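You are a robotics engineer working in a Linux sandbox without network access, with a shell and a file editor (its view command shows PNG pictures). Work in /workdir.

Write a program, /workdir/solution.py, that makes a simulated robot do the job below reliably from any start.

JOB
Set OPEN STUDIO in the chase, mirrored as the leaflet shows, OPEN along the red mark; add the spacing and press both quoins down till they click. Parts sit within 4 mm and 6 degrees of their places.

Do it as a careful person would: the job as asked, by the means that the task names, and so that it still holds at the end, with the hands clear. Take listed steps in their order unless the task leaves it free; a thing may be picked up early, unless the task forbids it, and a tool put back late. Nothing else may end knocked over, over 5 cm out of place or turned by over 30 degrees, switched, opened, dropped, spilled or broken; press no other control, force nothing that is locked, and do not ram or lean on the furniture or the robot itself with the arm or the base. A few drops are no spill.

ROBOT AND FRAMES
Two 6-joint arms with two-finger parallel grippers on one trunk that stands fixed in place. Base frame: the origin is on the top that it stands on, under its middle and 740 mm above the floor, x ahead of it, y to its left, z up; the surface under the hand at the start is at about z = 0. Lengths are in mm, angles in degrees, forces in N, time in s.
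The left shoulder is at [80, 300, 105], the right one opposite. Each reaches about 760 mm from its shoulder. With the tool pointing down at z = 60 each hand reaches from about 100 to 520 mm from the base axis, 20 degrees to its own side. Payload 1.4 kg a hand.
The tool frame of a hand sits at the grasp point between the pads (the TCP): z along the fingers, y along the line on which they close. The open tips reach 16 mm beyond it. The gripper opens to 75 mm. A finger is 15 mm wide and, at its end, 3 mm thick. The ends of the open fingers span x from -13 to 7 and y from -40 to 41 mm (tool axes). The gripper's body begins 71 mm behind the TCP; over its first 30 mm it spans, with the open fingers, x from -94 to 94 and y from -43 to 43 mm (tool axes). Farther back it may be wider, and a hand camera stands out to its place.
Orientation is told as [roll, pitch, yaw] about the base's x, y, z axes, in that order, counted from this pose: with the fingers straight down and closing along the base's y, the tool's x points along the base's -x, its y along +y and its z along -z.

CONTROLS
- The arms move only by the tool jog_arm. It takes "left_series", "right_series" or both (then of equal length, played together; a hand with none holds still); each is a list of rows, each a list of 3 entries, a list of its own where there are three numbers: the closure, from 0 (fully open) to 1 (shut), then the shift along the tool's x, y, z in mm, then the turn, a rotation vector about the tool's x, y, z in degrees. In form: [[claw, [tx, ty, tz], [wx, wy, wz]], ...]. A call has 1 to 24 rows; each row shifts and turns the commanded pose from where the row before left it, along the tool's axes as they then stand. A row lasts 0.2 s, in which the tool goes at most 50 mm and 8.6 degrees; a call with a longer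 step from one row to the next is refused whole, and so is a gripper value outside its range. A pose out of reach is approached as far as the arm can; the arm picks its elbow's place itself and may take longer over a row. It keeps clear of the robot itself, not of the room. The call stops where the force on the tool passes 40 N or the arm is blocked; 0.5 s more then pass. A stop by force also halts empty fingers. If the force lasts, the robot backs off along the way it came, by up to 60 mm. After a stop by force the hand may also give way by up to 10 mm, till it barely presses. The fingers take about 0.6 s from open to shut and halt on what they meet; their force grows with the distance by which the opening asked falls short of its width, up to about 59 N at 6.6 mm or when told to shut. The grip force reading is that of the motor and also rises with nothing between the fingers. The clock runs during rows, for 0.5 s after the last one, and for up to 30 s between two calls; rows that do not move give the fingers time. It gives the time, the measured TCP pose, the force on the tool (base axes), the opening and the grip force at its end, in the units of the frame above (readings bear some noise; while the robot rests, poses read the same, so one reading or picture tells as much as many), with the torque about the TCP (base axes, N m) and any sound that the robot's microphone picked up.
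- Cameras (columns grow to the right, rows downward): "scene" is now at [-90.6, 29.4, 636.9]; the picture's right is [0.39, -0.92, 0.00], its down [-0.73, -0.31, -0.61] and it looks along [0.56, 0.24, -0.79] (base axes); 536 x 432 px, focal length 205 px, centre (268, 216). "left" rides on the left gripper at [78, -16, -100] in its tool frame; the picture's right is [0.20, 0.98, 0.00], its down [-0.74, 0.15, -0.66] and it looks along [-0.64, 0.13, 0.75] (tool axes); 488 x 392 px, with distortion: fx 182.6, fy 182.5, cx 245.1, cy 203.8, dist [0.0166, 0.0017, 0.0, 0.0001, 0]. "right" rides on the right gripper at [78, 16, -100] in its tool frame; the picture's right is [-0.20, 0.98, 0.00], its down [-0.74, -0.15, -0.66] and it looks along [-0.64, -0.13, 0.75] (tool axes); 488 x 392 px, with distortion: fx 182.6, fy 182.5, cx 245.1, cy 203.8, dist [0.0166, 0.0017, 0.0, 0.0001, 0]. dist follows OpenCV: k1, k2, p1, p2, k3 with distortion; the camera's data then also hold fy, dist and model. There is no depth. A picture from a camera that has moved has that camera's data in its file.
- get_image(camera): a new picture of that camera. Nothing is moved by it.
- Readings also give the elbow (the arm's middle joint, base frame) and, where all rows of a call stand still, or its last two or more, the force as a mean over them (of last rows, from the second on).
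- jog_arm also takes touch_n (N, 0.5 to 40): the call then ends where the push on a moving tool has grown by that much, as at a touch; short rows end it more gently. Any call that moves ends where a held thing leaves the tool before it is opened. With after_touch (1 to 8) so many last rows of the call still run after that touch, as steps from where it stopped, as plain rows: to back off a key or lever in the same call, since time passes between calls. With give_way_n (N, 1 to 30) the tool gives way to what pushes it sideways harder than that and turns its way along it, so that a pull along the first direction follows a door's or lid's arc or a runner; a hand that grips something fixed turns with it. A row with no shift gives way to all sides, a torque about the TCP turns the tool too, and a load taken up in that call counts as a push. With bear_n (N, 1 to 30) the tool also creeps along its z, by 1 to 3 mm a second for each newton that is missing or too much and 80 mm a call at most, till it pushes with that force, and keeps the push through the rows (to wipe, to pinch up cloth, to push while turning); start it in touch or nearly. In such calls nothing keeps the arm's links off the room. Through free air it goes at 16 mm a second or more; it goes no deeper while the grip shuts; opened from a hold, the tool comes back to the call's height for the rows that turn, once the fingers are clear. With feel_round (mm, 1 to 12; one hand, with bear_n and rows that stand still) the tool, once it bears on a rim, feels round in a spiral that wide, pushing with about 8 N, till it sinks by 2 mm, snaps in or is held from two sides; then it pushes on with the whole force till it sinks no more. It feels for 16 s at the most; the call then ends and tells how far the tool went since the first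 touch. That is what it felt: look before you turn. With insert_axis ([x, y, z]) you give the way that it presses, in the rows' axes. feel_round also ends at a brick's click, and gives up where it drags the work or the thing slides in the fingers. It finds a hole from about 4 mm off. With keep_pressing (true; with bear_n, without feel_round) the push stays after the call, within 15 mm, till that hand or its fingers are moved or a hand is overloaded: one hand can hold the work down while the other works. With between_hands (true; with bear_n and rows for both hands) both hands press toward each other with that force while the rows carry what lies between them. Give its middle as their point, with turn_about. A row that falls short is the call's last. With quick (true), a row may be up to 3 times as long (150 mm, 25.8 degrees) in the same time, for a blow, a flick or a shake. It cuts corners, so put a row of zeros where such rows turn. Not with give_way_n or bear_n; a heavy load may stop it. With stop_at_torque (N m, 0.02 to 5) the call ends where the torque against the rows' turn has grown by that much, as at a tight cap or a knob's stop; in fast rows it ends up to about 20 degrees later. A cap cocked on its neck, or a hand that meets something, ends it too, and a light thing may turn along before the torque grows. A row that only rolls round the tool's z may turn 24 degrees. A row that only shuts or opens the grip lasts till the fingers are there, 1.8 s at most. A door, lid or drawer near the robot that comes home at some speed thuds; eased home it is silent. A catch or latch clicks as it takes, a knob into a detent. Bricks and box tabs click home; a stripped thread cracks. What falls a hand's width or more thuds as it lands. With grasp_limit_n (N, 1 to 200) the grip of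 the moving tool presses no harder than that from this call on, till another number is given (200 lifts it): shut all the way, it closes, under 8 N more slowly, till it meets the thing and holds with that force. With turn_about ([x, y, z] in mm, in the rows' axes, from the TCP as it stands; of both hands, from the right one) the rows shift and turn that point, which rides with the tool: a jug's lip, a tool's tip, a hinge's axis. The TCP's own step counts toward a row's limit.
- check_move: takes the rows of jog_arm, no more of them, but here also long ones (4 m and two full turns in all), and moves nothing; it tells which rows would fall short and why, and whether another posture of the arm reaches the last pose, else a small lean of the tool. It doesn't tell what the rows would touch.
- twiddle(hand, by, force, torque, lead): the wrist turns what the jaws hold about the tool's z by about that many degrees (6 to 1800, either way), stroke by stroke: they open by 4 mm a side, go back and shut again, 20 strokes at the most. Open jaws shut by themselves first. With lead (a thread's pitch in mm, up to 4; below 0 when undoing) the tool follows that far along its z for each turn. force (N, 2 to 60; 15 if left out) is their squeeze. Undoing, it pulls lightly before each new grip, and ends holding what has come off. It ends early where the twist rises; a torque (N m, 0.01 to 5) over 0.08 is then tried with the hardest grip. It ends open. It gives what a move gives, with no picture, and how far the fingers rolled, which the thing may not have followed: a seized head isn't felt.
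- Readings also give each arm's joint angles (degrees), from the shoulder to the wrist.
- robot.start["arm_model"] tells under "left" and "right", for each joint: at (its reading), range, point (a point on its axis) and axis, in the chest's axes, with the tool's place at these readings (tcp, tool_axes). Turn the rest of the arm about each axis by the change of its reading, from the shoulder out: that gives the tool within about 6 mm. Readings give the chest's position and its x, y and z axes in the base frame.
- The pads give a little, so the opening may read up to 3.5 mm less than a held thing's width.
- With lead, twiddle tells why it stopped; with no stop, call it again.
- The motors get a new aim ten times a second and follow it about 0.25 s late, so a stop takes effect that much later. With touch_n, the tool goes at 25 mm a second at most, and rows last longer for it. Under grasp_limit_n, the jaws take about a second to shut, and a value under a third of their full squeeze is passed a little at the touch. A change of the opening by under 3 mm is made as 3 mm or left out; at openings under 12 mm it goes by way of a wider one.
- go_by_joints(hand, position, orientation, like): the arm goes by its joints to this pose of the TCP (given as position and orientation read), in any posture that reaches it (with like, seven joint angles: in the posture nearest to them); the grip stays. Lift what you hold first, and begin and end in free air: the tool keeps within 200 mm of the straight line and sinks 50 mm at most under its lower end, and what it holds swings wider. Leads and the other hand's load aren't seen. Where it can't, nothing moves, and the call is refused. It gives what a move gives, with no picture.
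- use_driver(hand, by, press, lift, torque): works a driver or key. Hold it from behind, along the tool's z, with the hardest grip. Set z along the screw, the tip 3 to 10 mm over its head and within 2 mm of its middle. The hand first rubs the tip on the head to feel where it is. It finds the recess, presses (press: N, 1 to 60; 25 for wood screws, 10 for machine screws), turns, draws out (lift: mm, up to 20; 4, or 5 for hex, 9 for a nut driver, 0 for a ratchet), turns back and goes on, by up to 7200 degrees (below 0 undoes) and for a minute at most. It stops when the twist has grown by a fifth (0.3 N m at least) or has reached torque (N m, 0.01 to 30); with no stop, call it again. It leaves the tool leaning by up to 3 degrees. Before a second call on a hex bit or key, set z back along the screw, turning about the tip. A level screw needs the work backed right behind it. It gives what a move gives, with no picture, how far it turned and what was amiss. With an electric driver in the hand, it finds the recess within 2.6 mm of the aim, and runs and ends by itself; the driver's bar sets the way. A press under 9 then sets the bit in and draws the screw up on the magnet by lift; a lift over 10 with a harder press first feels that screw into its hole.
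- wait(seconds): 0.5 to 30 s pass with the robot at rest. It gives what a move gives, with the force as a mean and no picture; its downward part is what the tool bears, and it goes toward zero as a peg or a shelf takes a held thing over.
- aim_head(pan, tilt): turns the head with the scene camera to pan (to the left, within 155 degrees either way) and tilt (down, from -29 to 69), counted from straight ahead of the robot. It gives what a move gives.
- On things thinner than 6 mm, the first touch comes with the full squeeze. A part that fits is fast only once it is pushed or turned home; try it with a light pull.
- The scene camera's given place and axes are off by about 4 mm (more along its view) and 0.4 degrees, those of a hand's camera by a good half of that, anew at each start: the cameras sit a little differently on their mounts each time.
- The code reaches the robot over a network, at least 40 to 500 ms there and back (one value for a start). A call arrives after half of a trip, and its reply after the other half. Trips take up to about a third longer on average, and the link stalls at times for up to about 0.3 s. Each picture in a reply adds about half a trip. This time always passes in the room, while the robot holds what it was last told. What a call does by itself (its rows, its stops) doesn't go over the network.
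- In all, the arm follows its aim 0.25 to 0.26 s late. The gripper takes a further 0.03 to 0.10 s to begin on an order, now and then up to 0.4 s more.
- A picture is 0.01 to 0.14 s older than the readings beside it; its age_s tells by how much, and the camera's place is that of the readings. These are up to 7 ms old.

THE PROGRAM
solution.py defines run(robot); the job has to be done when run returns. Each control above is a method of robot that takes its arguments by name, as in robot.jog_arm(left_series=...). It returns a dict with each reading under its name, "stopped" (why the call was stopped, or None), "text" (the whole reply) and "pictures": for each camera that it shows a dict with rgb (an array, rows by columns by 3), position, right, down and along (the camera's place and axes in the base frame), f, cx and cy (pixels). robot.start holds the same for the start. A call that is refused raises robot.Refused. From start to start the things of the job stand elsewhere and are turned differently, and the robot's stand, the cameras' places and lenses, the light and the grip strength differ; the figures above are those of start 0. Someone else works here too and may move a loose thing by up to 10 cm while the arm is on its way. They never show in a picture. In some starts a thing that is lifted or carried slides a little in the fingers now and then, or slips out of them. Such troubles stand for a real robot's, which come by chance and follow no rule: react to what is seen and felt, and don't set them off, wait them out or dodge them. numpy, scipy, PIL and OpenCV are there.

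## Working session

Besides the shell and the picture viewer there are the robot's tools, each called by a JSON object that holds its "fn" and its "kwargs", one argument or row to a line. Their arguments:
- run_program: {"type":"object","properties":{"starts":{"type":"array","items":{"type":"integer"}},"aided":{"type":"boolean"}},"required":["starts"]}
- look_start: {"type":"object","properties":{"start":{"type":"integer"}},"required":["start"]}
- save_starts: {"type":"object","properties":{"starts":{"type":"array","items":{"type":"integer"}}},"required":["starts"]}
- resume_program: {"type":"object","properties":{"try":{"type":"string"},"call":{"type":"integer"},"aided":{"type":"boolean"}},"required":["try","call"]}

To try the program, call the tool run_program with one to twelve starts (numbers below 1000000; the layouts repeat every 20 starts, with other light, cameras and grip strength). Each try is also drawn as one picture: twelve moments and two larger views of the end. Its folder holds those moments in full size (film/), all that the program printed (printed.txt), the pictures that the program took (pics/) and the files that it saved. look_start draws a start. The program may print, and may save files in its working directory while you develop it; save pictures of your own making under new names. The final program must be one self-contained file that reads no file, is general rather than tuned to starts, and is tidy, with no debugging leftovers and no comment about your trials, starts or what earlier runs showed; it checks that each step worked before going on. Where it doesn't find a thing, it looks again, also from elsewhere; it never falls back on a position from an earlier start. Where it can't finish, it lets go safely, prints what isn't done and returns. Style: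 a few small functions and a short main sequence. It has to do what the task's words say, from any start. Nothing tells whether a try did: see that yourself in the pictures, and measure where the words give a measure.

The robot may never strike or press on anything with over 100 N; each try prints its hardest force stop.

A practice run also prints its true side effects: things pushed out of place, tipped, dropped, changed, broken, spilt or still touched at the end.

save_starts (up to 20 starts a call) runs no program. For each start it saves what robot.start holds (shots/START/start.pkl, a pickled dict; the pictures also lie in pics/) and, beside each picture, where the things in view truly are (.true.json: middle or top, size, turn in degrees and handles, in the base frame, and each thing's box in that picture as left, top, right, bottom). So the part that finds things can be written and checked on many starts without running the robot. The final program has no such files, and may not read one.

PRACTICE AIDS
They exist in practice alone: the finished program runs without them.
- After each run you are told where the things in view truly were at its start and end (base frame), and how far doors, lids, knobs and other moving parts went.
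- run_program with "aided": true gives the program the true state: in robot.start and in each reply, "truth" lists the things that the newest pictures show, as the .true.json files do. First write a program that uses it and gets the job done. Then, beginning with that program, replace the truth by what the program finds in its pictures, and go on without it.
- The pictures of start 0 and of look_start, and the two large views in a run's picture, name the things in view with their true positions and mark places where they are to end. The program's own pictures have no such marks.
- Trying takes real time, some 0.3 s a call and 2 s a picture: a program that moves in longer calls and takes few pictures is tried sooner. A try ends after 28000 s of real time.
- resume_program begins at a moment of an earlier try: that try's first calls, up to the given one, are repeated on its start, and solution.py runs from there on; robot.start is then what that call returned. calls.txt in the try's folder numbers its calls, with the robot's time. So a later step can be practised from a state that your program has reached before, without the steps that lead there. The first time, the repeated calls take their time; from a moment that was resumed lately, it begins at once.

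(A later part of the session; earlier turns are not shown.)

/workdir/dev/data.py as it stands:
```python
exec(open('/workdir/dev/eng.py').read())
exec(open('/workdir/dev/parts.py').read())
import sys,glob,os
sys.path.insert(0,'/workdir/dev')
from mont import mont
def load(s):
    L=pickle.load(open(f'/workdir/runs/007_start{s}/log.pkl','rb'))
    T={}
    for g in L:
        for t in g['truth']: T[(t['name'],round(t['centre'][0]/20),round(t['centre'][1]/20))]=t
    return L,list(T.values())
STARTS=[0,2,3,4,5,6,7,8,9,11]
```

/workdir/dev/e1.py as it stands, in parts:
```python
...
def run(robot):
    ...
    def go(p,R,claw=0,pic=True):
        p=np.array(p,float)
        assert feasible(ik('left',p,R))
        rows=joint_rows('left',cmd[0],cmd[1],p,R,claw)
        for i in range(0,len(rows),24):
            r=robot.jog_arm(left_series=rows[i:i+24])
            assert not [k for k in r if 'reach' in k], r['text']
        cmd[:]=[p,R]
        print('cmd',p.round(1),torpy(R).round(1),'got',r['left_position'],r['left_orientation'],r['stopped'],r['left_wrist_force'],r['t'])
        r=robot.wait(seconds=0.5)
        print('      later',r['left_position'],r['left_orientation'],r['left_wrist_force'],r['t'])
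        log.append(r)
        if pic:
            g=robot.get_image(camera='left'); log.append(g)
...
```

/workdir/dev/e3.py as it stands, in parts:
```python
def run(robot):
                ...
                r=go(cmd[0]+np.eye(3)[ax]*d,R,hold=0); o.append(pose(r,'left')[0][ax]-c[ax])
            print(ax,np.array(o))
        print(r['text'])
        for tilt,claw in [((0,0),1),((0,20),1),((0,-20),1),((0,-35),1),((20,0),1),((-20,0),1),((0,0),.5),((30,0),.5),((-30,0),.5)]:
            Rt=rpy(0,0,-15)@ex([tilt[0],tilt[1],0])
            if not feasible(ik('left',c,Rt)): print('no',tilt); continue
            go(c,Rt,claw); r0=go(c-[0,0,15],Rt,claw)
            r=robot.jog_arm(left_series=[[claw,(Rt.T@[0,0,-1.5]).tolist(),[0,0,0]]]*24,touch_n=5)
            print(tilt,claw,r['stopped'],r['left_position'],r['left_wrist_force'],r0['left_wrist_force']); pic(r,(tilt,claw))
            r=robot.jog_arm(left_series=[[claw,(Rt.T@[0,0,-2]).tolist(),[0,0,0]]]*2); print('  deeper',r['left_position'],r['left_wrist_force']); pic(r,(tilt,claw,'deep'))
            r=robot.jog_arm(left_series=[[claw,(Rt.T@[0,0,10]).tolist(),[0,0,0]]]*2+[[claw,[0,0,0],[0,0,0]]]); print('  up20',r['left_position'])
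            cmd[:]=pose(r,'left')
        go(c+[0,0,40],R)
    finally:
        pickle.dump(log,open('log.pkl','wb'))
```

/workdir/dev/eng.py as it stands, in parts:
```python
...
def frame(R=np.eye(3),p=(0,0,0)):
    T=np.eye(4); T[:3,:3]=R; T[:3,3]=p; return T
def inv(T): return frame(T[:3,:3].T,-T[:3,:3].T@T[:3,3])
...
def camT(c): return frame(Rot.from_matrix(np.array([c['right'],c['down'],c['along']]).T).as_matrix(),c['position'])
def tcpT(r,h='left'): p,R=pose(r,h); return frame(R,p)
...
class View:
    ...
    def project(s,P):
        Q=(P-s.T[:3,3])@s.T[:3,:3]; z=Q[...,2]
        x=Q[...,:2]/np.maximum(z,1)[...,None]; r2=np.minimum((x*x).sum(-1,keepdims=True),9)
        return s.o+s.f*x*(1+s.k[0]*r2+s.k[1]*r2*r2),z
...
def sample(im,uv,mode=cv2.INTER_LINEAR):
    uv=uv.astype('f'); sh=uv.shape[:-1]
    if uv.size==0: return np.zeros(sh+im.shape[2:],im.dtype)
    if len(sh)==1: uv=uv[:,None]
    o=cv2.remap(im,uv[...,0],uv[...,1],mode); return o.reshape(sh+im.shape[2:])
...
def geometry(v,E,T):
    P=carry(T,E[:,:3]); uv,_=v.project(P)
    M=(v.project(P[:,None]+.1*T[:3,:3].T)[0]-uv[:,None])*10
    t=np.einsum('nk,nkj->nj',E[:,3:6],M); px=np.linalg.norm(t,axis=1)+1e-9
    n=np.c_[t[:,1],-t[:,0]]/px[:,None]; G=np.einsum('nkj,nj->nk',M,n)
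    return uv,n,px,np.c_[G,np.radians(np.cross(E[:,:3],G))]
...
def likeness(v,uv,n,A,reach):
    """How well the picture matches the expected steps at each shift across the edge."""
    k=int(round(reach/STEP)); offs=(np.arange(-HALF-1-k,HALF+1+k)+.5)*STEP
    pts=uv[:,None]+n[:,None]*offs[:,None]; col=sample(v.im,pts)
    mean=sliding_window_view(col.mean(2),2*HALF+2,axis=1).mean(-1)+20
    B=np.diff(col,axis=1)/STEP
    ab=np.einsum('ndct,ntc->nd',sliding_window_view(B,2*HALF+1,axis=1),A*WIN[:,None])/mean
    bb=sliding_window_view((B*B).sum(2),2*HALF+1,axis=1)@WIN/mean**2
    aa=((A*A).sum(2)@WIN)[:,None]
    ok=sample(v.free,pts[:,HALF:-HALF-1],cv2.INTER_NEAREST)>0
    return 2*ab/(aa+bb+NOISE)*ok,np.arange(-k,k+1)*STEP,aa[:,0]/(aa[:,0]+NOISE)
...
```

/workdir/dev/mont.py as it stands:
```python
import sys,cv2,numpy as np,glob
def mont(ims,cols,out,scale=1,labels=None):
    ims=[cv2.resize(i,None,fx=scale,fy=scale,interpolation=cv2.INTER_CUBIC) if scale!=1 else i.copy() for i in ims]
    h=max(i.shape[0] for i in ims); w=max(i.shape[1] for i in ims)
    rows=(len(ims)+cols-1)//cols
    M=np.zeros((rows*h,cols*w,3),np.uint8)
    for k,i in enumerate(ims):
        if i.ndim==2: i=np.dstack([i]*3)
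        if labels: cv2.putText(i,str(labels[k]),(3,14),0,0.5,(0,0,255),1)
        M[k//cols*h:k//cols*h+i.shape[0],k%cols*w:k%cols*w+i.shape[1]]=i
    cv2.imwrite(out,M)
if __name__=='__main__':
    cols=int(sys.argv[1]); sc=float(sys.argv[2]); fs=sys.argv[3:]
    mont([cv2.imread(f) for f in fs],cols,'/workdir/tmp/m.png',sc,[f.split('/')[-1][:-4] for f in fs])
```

View /workdir/tmp/m.png

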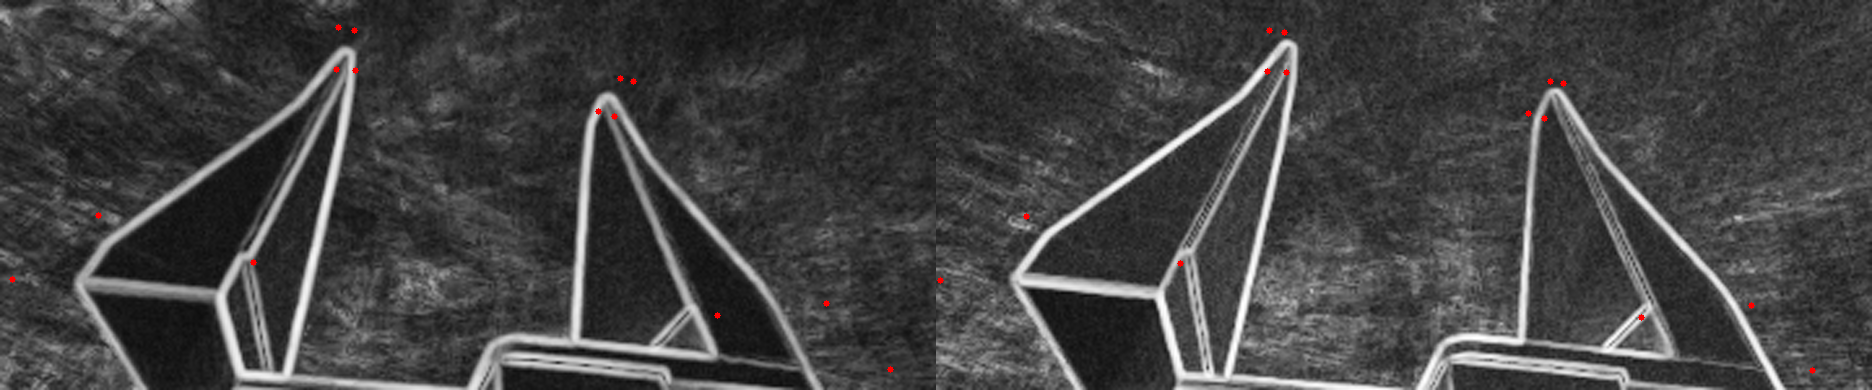

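```bash
cd /workdir; cat > tmp/t.py <<'E'
exec(open('/workdir/dev/data.py').read())
from scipy.optimize import minimize
np.set_printoptions(precision=1,suppress=True,linewidth=190)
Gs=[];Ms=[]
for s in STARTS:
    L,T=load(s); G=[]
    for i in range(2,14):
        g=L[i]; im=g['pictures']['left']['rgb'].astype('f'); m=np.sqrt((cv2.Sobel(im,-1,1,0)**2+cv2.Sobel(im,-1,0,1)**2).sum(2)); G.append(m/(m+150))
    Gs.append(np.median(G,0).astype('f')); Ms.append(inv(tcpT(g))@camT(g['pictures']['left']))
pickle.dump((Gs,Ms,g['pictures']['left']),open('tmp/fing.pkl','wb'))
M0=frame(Rot.from_matrix([m[:3,:3] for m in Ms]).mean().as_matrix(),np.mean([m[:3,3] for m in Ms],0)); print(M0[:3,3])
v=View(g['pictures']['left'],M0); x,z=np.meshgrid(np.arange(-40,30,.125),np.arange(-70,25,.125)); ims=[]
xs,zs=x[::6,::6],z[::6,::6]
def planes(G,d,x,z):
    v.T=frame(p=d)@M0; return [sample(G,v.project(np.stack([x,0*x+sd*37.45,z],-1))[0]) for sd in(-1,1)]
D=np.zeros((10,3))
for it,bl in enumerate((2,1.2,.7,.7)):
    GB=[cv2.GaussianBlur(G,(0,0),bl) for G in Gs]; ref=np.mean([planes(G,d,xs,zs) for G,d in zip(GB,D)],0); m=(zs>-45)&(xs>-30)
    for k in range(10): D[k]=minimize(lambda d:-np.corrcoef(np.array(planes(GB[k],d,xs,zs))[:,m].ravel(),ref[:,m].ravel())[0,1],D[k],method='Powell',options=dict(xtol=.02)).x
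    D-=D.mean(0)
print(np.c_[D,[m[:3,3]-M0[:3,3] for m in Ms]])
for a in np.mean([planes(G,d,x,z) for G,d in zip(Gs,D)],0):
    im=cv2.cvtColor((a*330).clip(0,255).astype(np.uint8),cv2.COLOR_GRAY2BGR); im[::80,:,2]=160; im[:,::80,2]=160; im[560,:,1]=200; im[:,320,1]=200; ims.append(im)
mont(ims,2,'tmp/m.png'); pickle.dump((D,M0),open('tmp/fing2.pkl','wb'))
E
python tmp/t.py
```

```text
[  78.3  -16.3 -100. ]
[[ 2.3  0.3 -1.5 -0.5  0.3 -0.1]
 [-3.3  2.   3.9 -0.1  0.7  0.6]
 [-0.9 -1.5 -0.3  0.4  1.7 -0.4]
 [ 2.6 -2.3 -1.5  0.3 -0.5 -0.2]
 [-1.  -0.3  1.9  0.3 -0.6 -0.2]
 [ 3.1  0.8 -0.6  0.7 -0.6  0.4]
 [-0.8 -0.1 -0.9 -0.6 -0.8  0.1]
 [ 0.6  0.3 -3.4 -0.8  1.5 -0.2]
 [-3.1 -0.2  2.1  0.7 -0.7 -0.5]
 [ 0.4  1.   0.3 -0.5 -1.1  0.5]]
```

View /workdir/tmp/m.png

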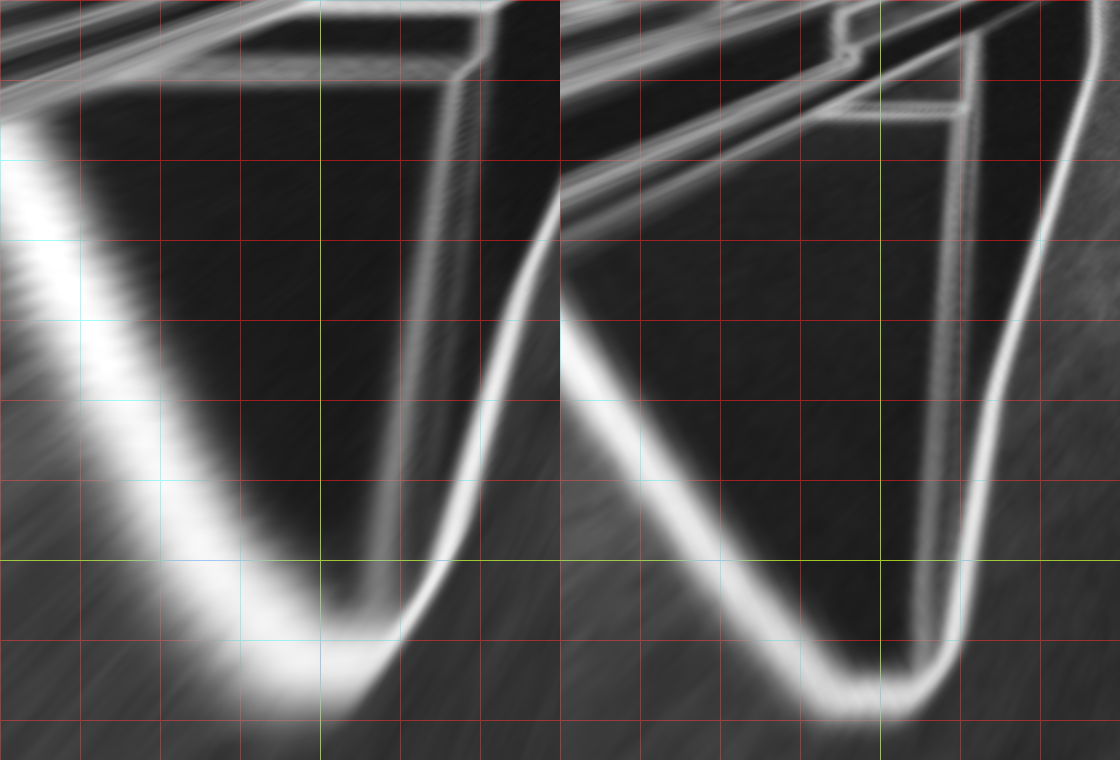

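```bash
cd /workdir; cat > tmp/t.py <<'E'
exec(open('/workdir/dev/data.py').read())
from scipy.optimize import minimize
np.set_printoptions(precision=1,suppress=True,linewidth=190)
Gs,Ms,c=pickle.load(open('tmp/fing.pkl','rb')); D,M0=pickle.load(open('tmp/fing2.pkl','rb')); D=D+[0,.55,0]
vs=[View(c,frame(p=d)@M0) for d in D]
from scipy.ndimage import map_coordinates
def val(G,v,P): return np.mean([map_coordinates(G,v.project((P+[0,37.45,0])*[1,s,1])[0].T[::-1],order=1).mean() for s in(-1,1)])
def line(V): V=np.array(V); return np.vstack([np.linspace(a,b,12) for a,b in zip(V,V[1:])])
Z=[13,5,-5,-15,-30,-50]
def outer(x): return line(np.c_[x[:6],x[6:],Z])
def back(x): return line([(x[0],0,14),(x[1],0,-28)])
def tip(x): return line([(-4,.5,x[0]),(3,.5,x[0])])
xo=np.r_[6,7,7.5,8,9,11,3,3.5,5,7,12,19.]; xb=np.array([-6,-38.]); xt=np.array([16.])
for bl in(2,1,.6):
    GB=[cv2.GaussianBlur(G,(0,0),bl) for G in Gs]
    f=lambda m:(lambda x:-np.mean([val(G,v,m(x)) for G,v in zip(GB,vs)]))
    xo,xb,xt=[minimize(f(m),x,method='BFGS',options=dict(eps=.05,maxiter=60)).x for m,x in((outer,xo),(back,xb),(tip,xt))]
print(np.c_[xo[:6],xo[6:],Z].tolist(),xb,xt,f(outer)(xo),f(back)(xb),f(tip)(xt))
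P=np.vstack([outer(xo),back(xb),back(xb),back(xb),tip(xt)])
for G,m,d0 in zip(Gs,Ms,D):
    d=np.zeros(3)
    for bl in(3,1.5,.7):
        B=cv2.GaussianBlur(G,(0,0),bl); d=minimize(lambda d:-val(B,View(c,frame(p=d)@M0),P),d,method='Nelder-Mead',options=dict(initial_simplex=d+np.r_[np.zeros((1,3)),np.eye(3)*bl],xatol=.03)).x
    print(d-d0,end=' ')
E
python tmp/t.py
```

```text
[[6.575385598219946, 2.602316246973311, 13.0], [6.38134695287254, 4.302776477366002, 5.0], [6.381108761168944, 5.928695142048399, -5.0], [6.67620661927713, 8.154770926763907, -15.0], [6.336850919231759, 14.974894962797809, -30.0], [6.813195220065848, 22.63385326122935, -50.0]] [ -8.2 -38.1] [17.2] -0.6473997 -0.65142286 -0.6362426
[0.2 0.1 0.2] [-0.5  0.3  0.5] [-0. -0. -0.] [ 0.4 -0.1  0.4] [-0.1  0.1  0.1] [0.2 0.1 0.5] [-0.2  0.1  0.3] [-0.1  0.1 -0.2] [-0.3  0.1 -0.3] [-0.1  0.1  0.4] 
```

```bash
mkdir -p /workdir/src; cd /workdir; cat > src/s1.py <<'E'
"""Sets OPEN STUDIO in the chase, adds the spacing and presses both quoins home.

The left arm does the work. Things are found by fitting models of them to the pictures, and
the same pictures calibrate the arm. Lengths are in mm, angles in degrees, poses are 4x4.
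"""
import itertools

import cv2
import numpy as np
from numpy.lib.stride_tricks import sliding_window_view
from scipy.ndimage import gaussian_filter1d, map_coordinates
from scipy.optimize import minimize

cv2.setNumThreads(1)


class Trouble(Exception):
    """A step did not work."""


# ---------------------------------------------------------------- poses

X, Y, Z = range(3)
norm = np.linalg.norm


def shift(x=0, y=0, z=0):
    T = np.tile(np.eye(4), np.broadcast(x, y, z).shape + (1, 1))
    T[..., X, 3], T[..., Y, 3], T[..., Z, 3] = x, y, z
    return T


def spin(axis, degrees):
    a, i, j = np.radians(degrees), (axis + 1) % 3, (axis + 2) % 3
    T = np.tile(np.eye(4), np.shape(a) + (1, 1))
    T[..., i, i] = T[..., j, j] = np.cos(a)
    T[..., j, i], T[..., i, j] = np.sin(a), -np.sin(a)
    return T


def twist(d):
    """The pose that a shift d[:3] and a rotation vector d[3:] make."""
    T = shift(*d[:3])
    T[:3, :3] = cv2.Rodrigues(np.radians(np.array(d[3:], float)))[0]
    return T


def untwist(T):
    R = T[:3, :3]
    w = np.array([R[2, 1] - R[1, 2], R[0, 2] - R[2, 0], R[1, 0] - R[0, 1]]) / 2
    return np.r_[T[:3, 3], w * np.degrees(np.arctan2(norm(w), (R.trace() - 1) / 2)) / (norm(w) + 1e-12)]


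def between(A, B):
    """B as seen from A."""
    return np.linalg.inv(A) @ B


def carry(T, points):
    return np.asarray(points, float) @ np.swapaxes(T[..., :3, :3], -1, -2) + (T[:3, 3] if T.ndim == 2 else T[..., None, :3, 3])


def adjoint(T):
    """Turns a small motion of a frame into that of T, which rides on the frame."""
    R = T[:3, :3].T
    return np.block([[R, np.radians(R @ np.cross(np.eye(3), T[:3, 3]).T)], [np.zeros((3, 3)), R]])


def grid(*axes):
    return np.stack(np.meshgrid(*axes, indexing="ij"), -1).astype(float)


# ---------------------------------------------------------------- the left arm and its hand

SHOULDER, WRIST_TO_TCP = np.array([60, 300, 105]), np.array([44, 0, 166.3])
OFFSET, UPPER_ARM, FOREARM, WRIST, BEND = 20, 264, 252.2, 73.9, 13.76
JOINT_LOW, JOINT_HIGH = np.array([-140, -80, 22, -86, -84, -115]), np.array([140, 110, 165, 86, 84, 115])
DOWN = spin(Y, 180)
TIP, WIDEST = 16, 75
# A finger at several heights: z, the x of its back edge, its thickness. Its front lies at x = 6.5.
FINGER = np.array([(TIP, -7, 2.5), (10, -11, 3.3), (5, -14.5, 4.3), (-5, -22, 6), (-15, -29, 8.2), (-30, -39, 15),
                   (-52, -55, 23), (-70, -55, 24)])


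def forward(q):
    q = np.moveaxis(q, -1, 0)
    return (shift(*SHOULDER) @ spin(Z, q[0]) @ shift(OFFSET) @ spin(Y, q[1]) @ shift(z=UPPER_ARM)
            @ spin(Y, q[2] - BEND) @ shift(z=FOREARM) @ spin(Y, q[3] + BEND) @ shift(z=WRIST)
            @ spin(X, q[4]) @ spin(Z, q[5]) @ shift(*WRIST_TO_TCP))


def backward(T):
    """The joint angles for a pose of the tool; out of reach the elbow comes out straight."""
    x, y, z = np.moveaxis(T[..., :3, 3] - T[..., :3, :3] @ WRIST_TO_TCP - SHOULDER, -1, 0)
    azimuth = np.arctan2(y, x)
    M = spin(Z, -np.degrees(azimuth)) @ T
    pitch = np.arctan2(M[..., 0, 2], M[..., 2, 2]) % (2 * np.pi)
    r, z = np.hypot(x, y) - OFFSET - WRIST * np.sin(pitch), z - WRIST * np.cos(pitch)
    elbow = np.arccos(np.clip((r * r + z * z - UPPER_ARM ** 2 - FOREARM ** 2) / (2 * UPPER_ARM * FOREARM), -1, 1))
    shoulder = np.arctan2(r, z) - np.arctan2(FOREARM * np.sin(elbow), UPPER_ARM + FOREARM * np.cos(elbow))
    elbow = elbow + np.radians(BEND)
    return np.degrees(np.stack([azimuth, shoulder, elbow, pitch - shoulder - elbow, -np.arcsin(M[..., 1, 2]),
                                np.arctan2(M[..., 1, 0], M[..., 1, 1])], -1))


def read_pose(reply):
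    roll, pitch, yaw = reply["left_orientation"]
    return shift(*reply["left_position"]) @ spin(Z, yaw) @ spin(Y, pitch) @ spin(X, roll) @ DOWN


def finger_points(opening, side):
    return np.array([(x, side * (opening / 2 + y), z) for z, back, thick in FINGER
                     for x in np.linspace(back, 6.5, 3) for y in (0, thick)])


class Calibration:
    """Where the tool truly is for given motor angles: joint offsets and small shifts of base and tool."""
    MEAN = np.r_[np.zeros(10), -0.9, np.zeros(7)]
    SIGMA = np.r_[1, 1, 1.5, 4, 3, 3, 20, 8, 12, .4, .4, .1, 1.5, 1.5, 1.5, .3, .3, .3]

    def __init__(self, values=MEAN):
        self.values = values
        self.base, self.tool = twist(values[6:12]), twist(values[12:])

    def pose(self, q):
        return self.base @ forward(q + self.values[:6]) @ self.tool

    def joints(self, T):
        return backward(between(self.base, T) @ np.linalg.inv(self.tool)) - self.values[:6]

    def slack(self, T):
        """Degrees left to the nearest joint limit; below 0 where the pose is out of reach."""
        q = self.joints(T)
        return np.min([np.minimum(a - JOINT_LOW, JOINT_HIGH - a).min(-1) for a in (q, q + self.values[:6])], 0)


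# ---------------------------------------------------------------- models of the things

# Colours of a face that looks up and of one that looks sideways.
PAINT = {"floor": [(175, 175, 178)] * 2, "steel": [(112, 113, 117), (52, 54, 57)], "red": [(185, 88, 83)] * 2,
         "board": [(120, 120, 120), (75, 75, 75)], "table": [(130, 105, 83)] * 2, "ink": [(72, 69, 66)] * 2,
         "wood": [(178, 148, 95), (115, 84, 48)], "blank": [(132, 102, 82), (70, 54, 43)],
         "reglet": [(190, 178, 150), (115, 92, 64)], "blue": [(90, 128, 176), (28, 42, 68)],
         "brass": [(195, 180, 110), (85, 70, 38)]}
BOARD_TOP, FLOOR, WALL, INSIDE = 9, 4.6, 16, (85, 66)


def rectangle(a, b, x=0, y=0):
    return [(x - a, y - b), (x + a, y - b), (x + a, y + b), (x - a, y + b)]


def arc(x, y, a, b, start, end, n=9, squareness=1):
    t = np.radians(np.linspace(start, end, n))
    u, v = (np.sign(w) * np.abs(w) ** squareness for w in (np.cos(t), np.sin(t)))
    return list(zip(x + a * u, y + b * v))


def edge_points(lines, step=2):
    """Rows of a point and a direction along straight lines."""
    rows = []
    for a, b in np.array(lines, float):
        n = max(1, round(norm(b - a) / step))
        rows += [np.r_[a + (b - a) * (i + .5) / n, (b - a) / norm(b - a)] for i in range(n)]
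    return np.array(rows)


def ring(polygon, z):
    return [((*a, z), (*b, z)) for a, b in zip(polygon, polygon[1:] + polygon[:1])]


class Shape:
    """Painted boxes, the edges worth looking for, and flat marks at one level."""

    def __init__(self, boxes, lines, marks=(), level=0, ink="ink", step=2):
        self.boxes = [(np.array(lo, float), np.array(hi, float), np.array(PAINT[paint], "f")) for lo, hi, paint in boxes]
        self.edges = edge_points(lines + [line for mark in marks for line in ring(mark, level)], step)
        self.half = np.max([hi for _, hi, _ in self.boxes], 0)
        self.radius, self.level, self.ink, self.mask = norm(self.half) + 3, level, PAINT[ink][0], None
        if marks:
            self.half[Z] = max(self.half[Z], level)
            self.mask = np.zeros((self.half[[Y, X]] * 16).astype(int) + 3, np.uint8)
            cv2.fillPoly(self.mask, [((mark + self.half[:2]) * 8 + 1.5).astype(np.int32) for mark in map(np.array, marks)], 1)


def block(size, paint, marks=(), relief=0, taper=(0, 0), step=2):
    """A box about its middle, with marks standing out of its top and a foot narrowed by the taper."""
    a, b, c = np.array(size) / 2
    c0, c1, fa, fb = -c + 5 * any(taper), c - relief, a - taper[X], b - taper[Y]
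    boxes = [((-a, -b, c0), (a, b, c1), paint)] + any(taper) * [((-fa, -fb, -c), (fa, fb, c0), paint)]
    lines = ring(rectangle(fa, fb), -c) + ring(rectangle(a, b), c1) + [((*p, c0), (*p, c1)) for p in rectangle(a, b)]
    return Shape(boxes, lines, marks, c, step=step)


def chase_shape(a=99, b=80):
    u, v = INSIDE
    walls = [((-a, -b, 0), (-u, b, WALL)), ((u, -b, 0), (a, b, WALL)), ((-a, -b, 0), (a, -v, WALL)), ((-a, v, 0), (a, b, WALL))]
    lines = ring(rectangle(u, v), FLOOR) + ring(rectangle(u + .3, v + .3), WALL) + ring(rectangle(a, b), WALL) + ring(rectangle(a, b), 0)
    return Shape([((-u, -v, 0), (u, v, FLOOR), "floor")] + [(*wall, "steel") for wall in walls], lines,
                 [rectangle(50, 4.8, 0, 73.8)], WALL + .2, "red", 3)


# Each letter's block width and its outlines as printed; on the block they are mirrored.
H, K = 18.7, 12.5
LETTERS = {
    "I": (13, [rectangle(3.2, H)]),
    "T": (25, [[(-10.5, H), (10.5, H), (10.5, K), (3.2, K), (3.2, -H), (-3.2, -H), (-3.2, K), (-10.5, K)]]),
    "E": (24, [[(-10, H), (10, H), (10, K), (-3.5, K), (-3.5, 3.2), (7, 3.2), (7, -3.2), (-3.5, -3.2), (-3.5, -K),
                (10, -K), (10, -H), (-10, -H)]]),
    "N": (31, [[(-13.5, H), (-6.3, H), (7, -6), (7, H), (13.5, H), (13.5, -H), (6.3, -H), (-7, 6), (-7, -H), (-13.5, -H)]]),
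    "O": (30, [arc(0, 0, 13, H, 0, 345, 24, .85), arc(0, 0, 6.7, K, 0, 340, 18, .85)]),
    "D": (28, [[(-12, -H), (-12, H)] + arc(-2, 0, 14, H, 90, -90, 13, .85),
               [(-5.5, -K), (-5.5, K)] + arc(-2, 0, 7.8, K, 90, -90, 11, .85)]),
    "P": (27, [[(-5, -4.6), (-5, -H), (-11.5, -H), (-11.5, H)] + arc(0, 7, 11.5, 11.7, 90, -90),
               [(-5, 1.6), (-5, K)] + arc(0, 7, 5.2, 5.5, 90, -90, 7)]),
    "U": (29, [[(-12.5, H)] + arc(0, -7, 12.5, 11.7, 180, 360) + [(12.5, H), (6, H)] + arc(0, -7, 6, 5.5, 360, 180, 7) + [(-6, H)]]),
    "S": (26, [arc(0, 8, 11, 10.7, 12, 250, 11) + arc(0, -8, 4.6, 4.5, 70, -168, 8) + arc(0, -8, 11, 10.7, -168, 70, 11)
               + arc(0, 8, 4.6, 4.5, 250, 12, 8)])}
RIBS = [rectangle(.5, 5.5, x) for x in (-8, -4, 0, 4, 8)]
SHAPES = {name: block((width, 42, 23), "wood", [[(-x, y) for x, y in line] for line in lines], 2.5)
          for name, (width, lines) in LETTERS.items()}
SHAPES.update({"blank": block((20, 42, 18), "blank"), "reglet": block((153, 13, 18), "reglet"),
               "blue bar": block((153, 17, 18), "blue"),
               "long quoin": block((110, 16, 21), "brass", RIBS, .4, (0, 2)),
               "short quoin": block((85, 16, 21), "brass", RIBS, .4, (0, 2)),
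               "chase": chase_shape(), "board": block((640, 272, BOARD_TOP), "board", step=8),
               "table": block((4000, 4000, 2), "table", step=4000)})


class Thing:
    def __init__(self, kind, T):
        self.kind, self.shape, self.T = kind, SHAPES[kind], T

    def at(self, T):
        return Thing(self.kind, T)

    @property
    def place(self):
        return self.T[:3, 3]


TABLE = Thing("table", shift(z=-1))
E
cat > src/s2.py <<'E'


# ---------------------------------------------------------------- fitting models to pictures

CHANNELS = np.array([[.45, .45, .45], [1, 0, -1], [-1, 2, -1]], "f").T
STEP, SPAN, GRAIN = .5, 5, .012
WINDOW = np.exp(-.5 * (np.arange(-SPAN, SPAN + 1) / 3.5) ** 2).astype("f")


def sample(image, uv, mode=cv2.INTER_LINEAR):
    shape = uv.shape[:-1] + image.shape[2:]
    if not uv.size:
        return np.zeros(shape, image.dtype)
    uv = uv.astype("f").reshape(len(uv), -1, 2)
    return cv2.remap(image, uv[..., 0], uv[..., 1], mode).reshape(shape)


class View:
    """A picture and its camera's pose T; a hand's picture also knows the motor angles q."""

    def __init__(self, picture, T=None, q=None):
        if T is None:
            T = shift(*picture["position"])
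            u, _, v = np.linalg.svd(np.array([picture["right"], picture["down"], picture["along"]]).T)
            T[:3, :3] = u @ v
        self.T, self.q, self.rgb = T, q, cv2.GaussianBlur(picture["rgb"].astype("f"), (0, 0), .5)
        self.focal = np.array([picture["f"], picture.get("fy", picture["f"])])
        self.centre, self.bend = np.array([picture["cx"], picture["cy"]]), picture.get("dist", (0, 0))
        self.colours = self.rgb @ CHANNELS
        self.free = np.pad(np.ones(np.array(self.rgb.shape[:2]) - 4, np.uint8), 2)

    def hide_hand(self, tool, opening):
        hand = np.zeros_like(self.free)
        for side in (-1, 1):
            uv = self.project(carry(tool, finger_points(opening, side)))[0]
            cv2.fillConvexPoly(hand, cv2.convexHull(uv.round().astype(np.int32)), 1)
        hand[int(self.project(carry(tool, [6.5, 0, -45]))[0][1]):] = 1
        self.free &= 1 - cv2.dilate(hand, np.ones((5, 5), np.uint8))

    def stretch(self, xy):
        r2 = np.minimum((xy * xy).sum(-1, keepdims=True), 9)
        return 1 + self.bend[0] * r2 + self.bend[1] * r2 * r2

    def project(self, points):
        P = (points - self.T[:3, 3]) @ self.T[:3, :3]
        xy = P[..., :2] / np.maximum(P[..., 2:], 1)
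        return self.centre + self.focal * xy * self.stretch(xy), P[..., 2]

    def rays(self, uv):
        xy = seen = (uv - self.centre) / self.focal
        for _ in range(3):
            xy = seen / self.stretch(xy)
        return np.concatenate([xy, np.ones_like(xy[..., :1])], -1) @ self.T[:3, :3].T

    def shows(self, points):
        uv, depth = self.project(points)
        return (depth > 20) & (sample(self.free, uv, cv2.INTER_NEAREST) > 0)

    def merit(self, thing):
        """How large and how whole a thing appears."""
        sight = self.T[:3, 3] - thing.place
        whole = self.shows(carry(thing.T, grid([-1, 0, 1], [-1, 0, 1], [1]).reshape(-1, 3) * thing.shape.half)).mean()
        return whole ** 3 * self.focal[0] * max(sight[Z], 0) / (sight @ sight)


def cast(eye, rays, things):
    """The depth and the colour met along each ray."""
    depth, colour = np.full(len(rays), 1e9, "f"), np.zeros((len(rays), 3), "f")
    unit = rays / norm(rays, axis=1, keepdims=True)
    for thing in things:
        shape, middle, R = thing.shape, thing.place - eye, thing.T[:3, :3]
        gap = middle @ middle - shape.radius ** 2
        near = np.flatnonzero(unit @ middle > (np.sqrt(gap) if gap > 0 else -np.inf))
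        if not len(near):
            continue
        start, way = -middle @ R, (R.T @ rays[near].T + 1e-9).astype("f")
        for lo, hi, (top, side) in shape.boxes:
            t0, t1 = ((corner - start).astype("f")[:, None] / way for corner in (lo, hi))
            entry = np.minimum(t0, t1)
            t = entry.max(0)
            hit = (t > 0) & (t < np.maximum(t0, t1).min(0)) & (t < depth[near])
            depth[near[hit]] = t[hit]
            colour[near[hit]] = (side + np.abs(R[Z, :, None]) * (top - side))[entry[:, hit].argmax(0)]
        if shape.mask is not None and start[Z] > shape.level:
            t = (shape.level - start[Z]) / way[Z]
            cell = (start[:2] + (t * way[:2]).T + shape.half[:2]) * 8 + 1.5
            cell = np.clip(cell, 0, np.array(shape.mask.shape[::-1]) - 1).astype(int)
            hit = (shape.mask[cell[:, Y], cell[:, X]] > 0) & (t > 0) & (t < depth[near] + .01)
            depth[near[hit]], colour[near[hit]] = t[hit], shape.ink
    return depth, colour


class Outline:
    """The edge points of a thing that a view shows, and the colour steps expected across them."""

    def __init__(self, view, thing, scene):
        self.view, self.thing, eye = view, thing, view.T[:3, 3]
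        scene = [thing] + [other for other in scene if other is not thing]
        edges = thing.shape.edges[view.shows(carry(thing.T, thing.shape.edges[:, :3]))]
        rays = carry(thing.T, edges[:, :3]) - eye
        length = norm(rays, axis=1)
        self.edges = edges[cast(eye, rays / length[:, None], scene)[0] > length - 1]
        across = self.place(np.arange(-SPAN - 4, SPAN + 4) + .5)
        colours = cast(eye, view.rays(across).reshape(-1, 3), scene)[1].reshape(*across.shape[:2], 3) @ CHANNELS
        colours = gaussian_filter1d(colours, .95 / STEP, axis=1, mode="nearest")[:, 3:-3]
        self.steps = np.diff(colours, axis=1) / (colours[..., :1].mean(1, keepdims=True) + 25) / STEP
        self.power = (self.steps ** 2).sum(2) @ WINDOW

    def place(self, offsets):
        """Pixels across each edge point; notes its weight and how it moves with the thing."""
        T = self.thing.T
        points = carry(T, self.edges[:, :3])
        uv = self.view.project(points)[0]
        flow = (self.view.project(points[:, None] + .1 * T[:3, :3].T)[0] - uv[:, None]) * 10
        along = np.einsum("nk,nkj->nj", self.edges[:, 3:], flow)
        size = norm(along, axis=1) + 1e-9
        normal = along[:, ::-1] * (1, -1) / size[:, None]
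        moves = np.einsum("nkj,nj->nk", flow, normal)
        self.weight, self.moves = np.minimum(size, 1), np.c_[moves, np.radians(np.cross(self.edges[:, :3], moves))]
        return uv[:, None] + normal[:, None] * (offsets * STEP)[:, None]

    def likeness(self, reach):
        """How well the picture matches each edge point, at every shift across it up to reach pixels."""
        k = round(reach / STEP)
        across = self.place(np.arange(-SPAN - 1 - k, SPAN + 1 + k) + .5)
        colours = sample(self.view.colours, across)
        light = sliding_window_view(colours[..., 0], 2 * SPAN + 2, axis=1).mean(-1) + 25
        steps = np.diff(colours, axis=1) / STEP
        both = np.einsum("ndct,ntc->nd", sliding_window_view(steps, 2 * SPAN + 1, axis=1), self.steps * WINDOW[:, None]) / light
        seen = sliding_window_view((steps ** 2).sum(2), 2 * SPAN + 1, axis=1) @ WINDOW / light ** 2
        free = sample(self.view.free, across[:, SPAN:-SPAN - 1], cv2.INTER_NEAREST)
        return 2 * both / (self.power[:, None] + seen + GRAIN) * free, np.arange(-k, k + 1) * STEP

    def pull(self, scale):
        """Normal equations of the motion of the thing that lays its edges on the picture's."""
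        likeness, offsets = self.likeness(2.5 * scale)
        votes = np.maximum(likeness, 0) ** 6 * np.exp(-.5 * (offsets / scale) ** 2) + 1e-9
        votes /= votes.sum(1, keepdims=True)
        miss, strength = votes @ offsets, np.maximum((votes * likeness).sum(1), 0)
        weight = self.weight * strength ** 2 / (scale ** 2 + (miss / .6) ** 2)
        return self.moves.T @ (self.moves * weight[:, None]), self.moves.T @ (weight * miss) * 1.2

    def tally(self):
        """How much of the outline the picture confirms, and how much there is to confirm."""
        likeness = self.likeness(STEP)[0].max(1)
        return np.array([likeness @ self.weight, self.power / (self.power + GRAIN) @ self.weight])


def tally(thing, views, scene):
    return sum((Outline(view, thing, scene).tally() for view in views), np.array([0, 3.]))


def fit(thing, views, scene, sigma, axes=np.eye(4), scales=(4, 3, 3, 2, 2, 1.5, 1, 1, 1)):
    """Moves a thing onto its edges, by about sigma (along and about the axes) at most; gives its score."""
    first, turn = thing.T, np.kron(np.eye(2), between(axes, thing.T)[:3, :3])
    prior = turn.T @ np.diag(1 / np.square(sigma)) @ turn
    for i, scale in enumerate(scales):
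        if i % 3 == 0:
            outlines = [Outline(view, thing, scene) for view in views]
        pulls = [outline.pull(scale) for outline in outlines]
        thing.known = sum((H for H, _ in pulls), np.zeros((6, 6)))
        pull = sum(b for _, b in pulls) - prior @ untwist(between(first, thing.T))
        thing.T = thing.T @ twist(np.linalg.solve(thing.known + prior, pull))
    thing.confirmed, thing.expected = sum((outline.tally() for outline in outlines), np.array([0, 3.]))
    thing.score = thing.confirmed / thing.expected
    return thing.score


def slopes(colours):
    """A plan view's colour gradients along both axes, strong ones levelled."""
    colours = cv2.GaussianBlur(colours, (0, 0), 1)
    x, y = (cv2.Sobel(colours, -1, i, 1 - i) / (colours[..., :1] + 25) for i in (0, 1))
    size = np.sqrt((x * x + y * y).sum(2, keepdims=True) + .3)
    return x / size, y / size


def search(view, guesses, reach, cell, ground):
    """Slides each guess up to reach over a plan view of the picture; gives them back, best first."""
    eye, middle = view.T[:3, 3], guesses[0].place + (0, 0, guesses[0].shape.half[Z])
    k, m = int(reach / cell), int(max(guess.shape.radius for guess in guesses) / cell) + 8
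    plan = middle + grid(*[np.arange(-k - m, k + m + 1) * cell] * 2, [0])[:, :, 0]
    shown = cv2.erode(view.shows(plan).astype("f"), np.ones((5, 5)))[..., None]
    seen = [s * shown for s in slopes(sample(view.colours, view.project(plan)[0]))]
    energy = sum(s * s for s in seen).sum(2)
    rays = plan[k:k + 2 * m + 1, k:k + 2 * m + 1] - eye
    found = []
    for guess in guesses:
        depth, colour = cast(eye, rays.reshape(-1, 3), [guess])
        colour[depth > 1e8] = PAINT[ground][0]
        body = cv2.dilate((depth < 1e8).reshape(rays.shape[:2]).astype(np.uint8), np.ones((5, 5)))
        x, y, w, h = cv2.boundingRect(body)
        model = [s[y:y + h, x:x + w] for s in slopes(colour.reshape(rays.shape) @ CHANNELS)]
        area = np.s_[y:y + h + 2 * k, x:x + w + 2 * k]
        both = sum(cv2.matchTemplate(s[area], t, cv2.TM_CCORR) for s, t in zip(seen, model))
        clutter = cv2.matchTemplate(energy[area], body[y:y + h, x:x + w].astype("f"), cv2.TM_CCORR)
        score = 2 * both / (sum((t * t).sum() for t in model) + clutter + 10)
        i, j = np.unravel_index(score.argmax(), score.shape)
        found.append((score[i, j], guess.at(shift((i - k) * cell, (j - k) * cell) @ guess.T)))
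    return [guess for _, guess in sorted(found, key=lambda pair: -pair[0])]


def finger_mount(views, mount, opening):
    """The camera's pose in the tool frame, set right by the fingers' outline in the views."""
    slope = [norm(np.dstack([cv2.Sobel(view.rgb, -1, i, 1 - i) for i in (0, 1)]), axis=2) for view in views]
    outline = np.median([s / (s + 150) for s in slope], 0)
    ridge = [(6.5, thick, z) for z, _, thick in FINGER[1:-1]]
    lines = [((-8.2, 0, 14), (-38.1, 0, -28))] * 2 + [((-4, .5, 17.1), (3, .5, 17.1))] * 4 + list(zip(ridge, ridge[1:]))
    points = edge_points(lines)[:, :3] + (0, opening / 2, 0)
    points, view, d = np.r_[points, points * (1, -1, 1)], views[0], np.zeros(3)
    for blur in (3, 1.5, .7):
        image = cv2.GaussianBlur(outline, (0, 0), blur)
        d = minimize(lambda d: -map_coordinates(image, view.project(carry(view.T @ np.linalg.inv(mount), points - d))[0].T[::-1], order=1).mean(),
                     d, method="Nelder-Mead", options={"initial_simplex": d + np.eye(4, 3) * blur, "xatol": .03}).x
    return shift(*d) @ mount


def swing_onto(view, things, scene, pivot):
    """Turns a badly known camera about a pivot till the things' outlines fall on the picture's."""
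    outlines = [Outline(view, thing, scene) for thing in things]
    likeness = np.vstack([np.maximum(o.likeness(30)[0], 0) ** 2 * o.weight[:, None] for o in outlines])
    moves = np.vstack([-o.moves @ adjoint(between(pivot, o.thing.T))[:, 3:] for o in outlines])
    if len(moves):
        turns = grid(*[np.arange(-7.2, 7.3, .8)] * 3).reshape(-1, 3)
        columns = np.clip(np.round((turns @ moves.T + 30) / STEP), 0, likeness.shape[1] - 1).astype(int)
        score = cv2.dilate(likeness.astype("f"), np.ones((1, 11)))[np.arange(len(moves)), columns].sum(1)
        view.T = pivot @ twist(np.r_[0, 0, 0, turns[score.argmax()]]) @ between(pivot, view.T)


def align(view, things, scene, sigma, scales):
    """Moves a camera, by about sigma at most, till the things' outlines fall on the picture's."""
    first, prior = view.T, np.diag(1 / np.square(sigma))
    for i, scale in enumerate(scales):
        if i % 3 == 0:
            outlines = [Outline(view, thing, scene) for thing in things]
        A, b = prior, -prior @ untwist(between(first, view.T))
        for outline in outlines:
            (H, pull), J = outline.pull(scale), -adjoint(between(view.T, outline.thing.T))
            A, b = A + J.T @ H @ J, b + J.T @ pull
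        view.T = view.T @ twist(np.linalg.solve(A, b))


def sightings(views, things, scene, scales):
    """Each thing's pose in each camera that shows it well, and how exactly it is known."""
    for (i, view), (j, thing) in itertools.product(enumerate(views), enumerate(things)):
        if view.merit(thing) > .25 or thing.kind in ("chase", "board"):
            seen, others = thing.at(thing.T), [other for other in scene if other is not thing]
            if fit(seen, [view], others, (4, 4, 4, 2, 2, 2), scales=scales) > .35 and seen.expected > 25:
                blur = np.diag(np.square([.3] * 3 + [10 / thing.shape.radius] * 3))
                yield i, j, between(view.T, seen.T), np.linalg.inv(3 * np.linalg.inv(seen.known + 1e-6 * np.eye(6)) + blur)


def calibrate(calibration, mount, views, things, scene, scales):
    """Adjusts the arm's calibration, the cameras and the things together to what the views show.

    Each thing is held to its pose `rest` by its `sigma`. The scene camera is views[0].
    """
    seen, n = list(sightings(views, things, scene, scales)), len(calibration.values)
    sigma = np.concatenate([calibration.SIGMA, [4, 4, 6, .4, .4, .4]] + [[.5] * 3 + [.12] * 3] * (len(views) - 1)
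                           + [thing.sigma for thing in things])
    x, poses = np.zeros(len(sigma)), [thing.rest for thing in things]
    x[:n] = calibration.values - calibration.MEAN
    for step in range(10):
        arms = [Calibration(calibration.MEAN + x[:n] + d) for d in np.eye(n + 1, n, -1) * 1e-3]
        nudges = [twist(d) for d in x[n:].reshape(-1, 6)]
        hands = [[arm.pose(view.q) @ mount for arm in arms] for view in views[1:]]
        levers = [np.zeros((6, n))] + [np.array([untwist(between(Ts[0], T)) for T in Ts[1:]]).T * 1e3 for Ts in hands]
        for view, T, nudge in zip(views, [views[0].given] + [Ts[0] for Ts in hands], nudges):
            view.T = T @ nudge
        for thing, T, nudge in zip(things, poses, nudges[len(views):]):
            thing.T = T @ nudge
        A, b = np.diag(1 / sigma ** 2), -x / sigma ** 2
        for i, j, T, known in seen:
            expected, J = between(views[i].T, things[j].T), np.zeros((6, len(x)))
            J[:, n + 6 * i:][:, :6], J[:, n + 6 * (len(views) + j):][:, :6] = -adjoint(expected), np.eye(6)
            J[:, :n] = -adjoint(expected) @ levers[i]
            miss = untwist(between(expected, T))
            weight = known / (1 + miss @ known @ miss / (12 + 5000 * .2 ** step))
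            A, b = A + J.T @ weight @ J, b + J.T @ weight @ miss
        x = x + np.linalg.solve(A, b)
    return arms[0], len(seen)
E
cat > dev/off.py <<'E'
import os; os.environ['OMP_NUM_THREADS']=os.environ['OPENBLAS_NUM_THREADS']='1'
import sys,glob,pickle,time
for f in sorted(glob.glob('/workdir/src/s*.py')): exec(compile(open(f).read(),f,'exec'))
sys.path.insert(0,'/workdir/dev')
from mont import mont
from multiprocessing import Pool
np.set_printoptions(precision=1,suppress=True,linewidth=190)
STARTS=[0,2,3,4,5,6,7,8,9,11]
def kind(t):
    n=t['name']
    if 'letter' in n: return n.split()[1].upper()
    for k,v in dict(blank='blank',reglet='reglet',blue='blue bar',long='long quoin',short='short quoin',chase='chase').items():
        if k in n: return v
def load(s):
    L=pickle.load(open(f'/workdir/runs/007_start{s}/log.pkl','rb')); T={}
    for g in L:
        for t in g['truth']:
            if kind(t): T[(t['name'],round(t['centre'][0]/20),round(t['centre'][1]/20))]=t
    return L,list(T.values())
def draw(v,things,scene=None,z=2,col=(0,255,0)):
    im=cv2.resize(v.rgb[:,:,::-1].clip(0,255).astype(np.uint8),None,fx=z,fy=z,interpolation=cv2.INTER_CUBIC)
    for t in things:
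        o=Outline(v,t,things if scene is None else scene)
        for p in v.project(carry(t.T,o.edges[:,:3]))[0]: cv2.circle(im,tuple((((p+.5)*z-.5)*16).round().astype(int).tolist()),6,col,-1,cv2.LINE_AA,4)
    return im
def yaw(T): return np.degrees(np.arctan2(T[1,0],T[0,0]))
def tilt(T): return np.degrees(np.arccos(np.clip(T[2,2],-1,1)))
E
cat > tmp/d1.py <<'E'
exec(open('/workdir/dev/off.py').read())
def job(s):
    L,T=load(s); t0=time.time(); sv=View(L[1]['pictures']['scene']); sv.given=sv.T
    board=search(sv,[Thing('board',shift(350,150,4.5)@spin(Z,a)) for a in range(0,180,4)],250,8,'table')[0]
    sb=fit(board,[sv],[TABLE],(15,15,.1,.1,.1,5))
    chase=search(sv,[Thing('chase',shift(*board.place[:2],9)@spin(Z,a)) for a in range(0,360,6)],300,5,'board')[0]
    sc=fit(chase,[sv],[board,TABLE],(10,10,.5,1,1,5)); t1=time.time()
    board.rest,board.sigma=board.T,(20,20,.05,.02,.02,3); chase.rest,chase.sigma=chase.T,(20,20,1.5,2,2,5)
    scene=[chase,board,TABLE]; views=[]; cal=Calibration(); mount=between(read_pose(L[2]),View(L[2]['pictures']['left']).T)
    views=[View(g['pictures']['left'],read_pose(g)@mount,backward(read_pose(g))) for g in L[2:]]
    mount=finger_mount(views[:12],mount,74.9)
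    for v,g in zip(views,L[2:]): v.T=cal.pose(v.q)@mount; v.hide_hand(cal.pose(v.q),g['left_gripper_width'])
    first=[views[i] for i in(1,2,6,7)]
    for v in first: swing_onto(v,[chase,board],scene,cal.pose(v.q)); align(v,[chase,board],scene,(10,10,10,3,3,3),(6,5,4,4,3,3,2,2,2))
    cal,n1=calibrate(cal,mount,[sv]+first,[chase,board],scene,(3,2,2,1.5,1,1)); t2=time.time()
    for sc_ in [(4,3,2,2,1.5,1),(1.5,1,1)]:
        for v in views: v.T=cal.pose(v.q)@mount
        cal,n2=calibrate(cal,mount,[sv]+views[:12],[chase,board],scene,sc_)
    for v in views[12:]: v.T=cal.pose(v.q)@mount
    R=pickle.load(open('tmp/cams.pkl','rb'))[s]; ch=[t for t in T if kind(t)=='chase'][0]
    E=np.array([untwist(between(R[i+2][0]@shift(0,0,150),v.T@shift(0,0,150))) for i,v in enumerate(views) if R[i+2][2]>.52 and R[i+2][3]>400])
    print(s,'%.2f %.2f'%(sb,sc),n1,n2,'t %.0f %.0f %.0f'%(t1-t0,t2-t1,time.time()-t2),'board',board.place[:2],'%.1f'%yaw(board.T),'chase',chase.place-ch['centre']+[0,0,8],'%.1f %.1f'%((yaw(chase.T)-ch['yaw']+180)%360-180,tilt(chase.T)),'err',np.median(np.abs(E),0),'\n   ',cal.values)
    pickle.dump((cal,mount,sv,views,board,chase),open(f'tmp/cal{s}.pkl','wb'))
if __name__=='__main__':
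    with Pool(2) as p: p.map(job,STARTS,1)
E
python tmp/d1.py
```

```text
0 0.60 0.72 10 19 t 1 1 1 board [357.3 174.4] 44.9 chase [-3.5 -1.2  0.6] 0.4 0.5 err [2.5 2.1 2.1 0.2 0.1 0.1] 
    [ 0.   0.9  0.8  4.5  0.   0.3 20.3 -1.1 -0.5 -0.3 -1.2 -0.   0.7 -0.8  0.1 -0.1 -0.1  0. ]
3 0.57 0.85 10 19 t 1 1 1 board [357.8 175.9] 45.0 chase [-3.1 -0.3  0.4] -0.4 0.6 err [1.8 1.9 2.6 0.4 0.1 0.1] 
    [-0.7  0.7  0.4  2.9 -2.2  0.5 12.5 -2.1 -0.8 -0.3 -1.1 -0.   0.6 -0.3  0.1 -0.1 -0.1  0. ]
6 0.64 0.81 10 20 t 1 1 1 board [369.  180.2] 45.4 chase [7.9 4.  0.6] 0.5 0.4 err [5.6 4.5 4.4 0.2 0.4 0.4] 
    [  0.2   1.2  -3.5  -0.7  -0.4   2.7  -8.1   1.7 -10.2  -0.6  -1.    0.    1.2  -0.   -1.9   0.   -0.3   0. ]
7 0.65 0.82 10 21 t 1 1 1 board [365.3 181.4] 45.0 chase [4.1 5.2 0.8] 0.1 0.2 err [4.7 3.1 3.  0.2 0.2 0.2] 
    [  0.3   1.3  -2.5   4.6   1.    0.5  15.9   5.1 -11.   -0.4  -1.1   0.    1.9   0.7  -1.7   0.1  -0.3  -0. ]
9 0.41 0.70 9 19 t 1 1 1 board [359.  179.2] 45.0 chase [-2.8  3.2  0.5] 0.3 0.3 err [3.3 1.  2.1 0.3 0.3 0.1] 
    [  0.5   0.7  -2.2  -0.7   1.4  -1.4 -11.2   3.7 -10.3  -0.1  -1.    0.    1.4   0.5  -1.1   0.1  -0.3  -0. ]
2 0.49 0.75 10 21 t 1 1 1 board [360.9 170.6] 45.0 chase [ 0.4 -4.8  0.7] 0.0 0.3 err [3.7 2.6 2.  0.2 0.2 0.2] 
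    [ -0.5   1.2  -2.6  -1.   -0.1  -3.  -11.   -0.3  -5.4  -0.4  -0.8  -0.    1.4   0.3  -1.2   0.   -0.3  -0. ]
4 0.45 0.77 10 20 t 1 1 1 board [361.4 174.4] 45.5 chase [-1.4  1.1  0.3] 0.2 0.4 err [0.9 0.9 1.6 0.3 0.2 0.2] 
    [  0.2   1.2  -1.8  -1.8   0.9   0.7 -13.5   2.3  -5.6  -0.2  -1.    0.    1.2  -0.2  -1.4  -0.   -0.3   0. ]
5 0.55 0.77 10 22 t 1 1 1 board [361.  179.1] 45.2 chase [-0.   2.9  0.7] 0.2 0.4 err [3.3 0.8 1.4 0.1 0.2 0.3] 
    [-0.4  1.3 -0.5  0.3 -1.5  0.2  1.   0.3  0.  -0.3 -1.2 -0.   1.2  0.9 -0.6  0.1 -0.2 -0. ]
8 0.67 0.83 10 22 t 1 1 1 board [361.6 177.3] 44.9 chase [0.9 1.3 1. ] -0.1 0.4 err [1.  1.  0.8 0.2 0.3 0.2] 
    [-0.1  1.2 -1.1 -1.3  0.  -1.1 -6.7  2.  -0.7 -0.3 -1.  -0.   0.9  0.5 -0.5  0.1 -0.2 -0. ]
11 0.61 0.87 9 21 t 1 1 1 board [352.3 176.2] 44.7 chase [-8.7 -0.   0.8] -0.3 0.3 err [4.3 4.8 4.3 0.2 0.4 0.1] 
    [  0.2   1.5  -3.7   6.1   0.8   0.6   7.    0.8 -19.3  -0.3  -1.5   0.    1.9  -0.3  -1.9  -0.   -0.3   0. ]
```

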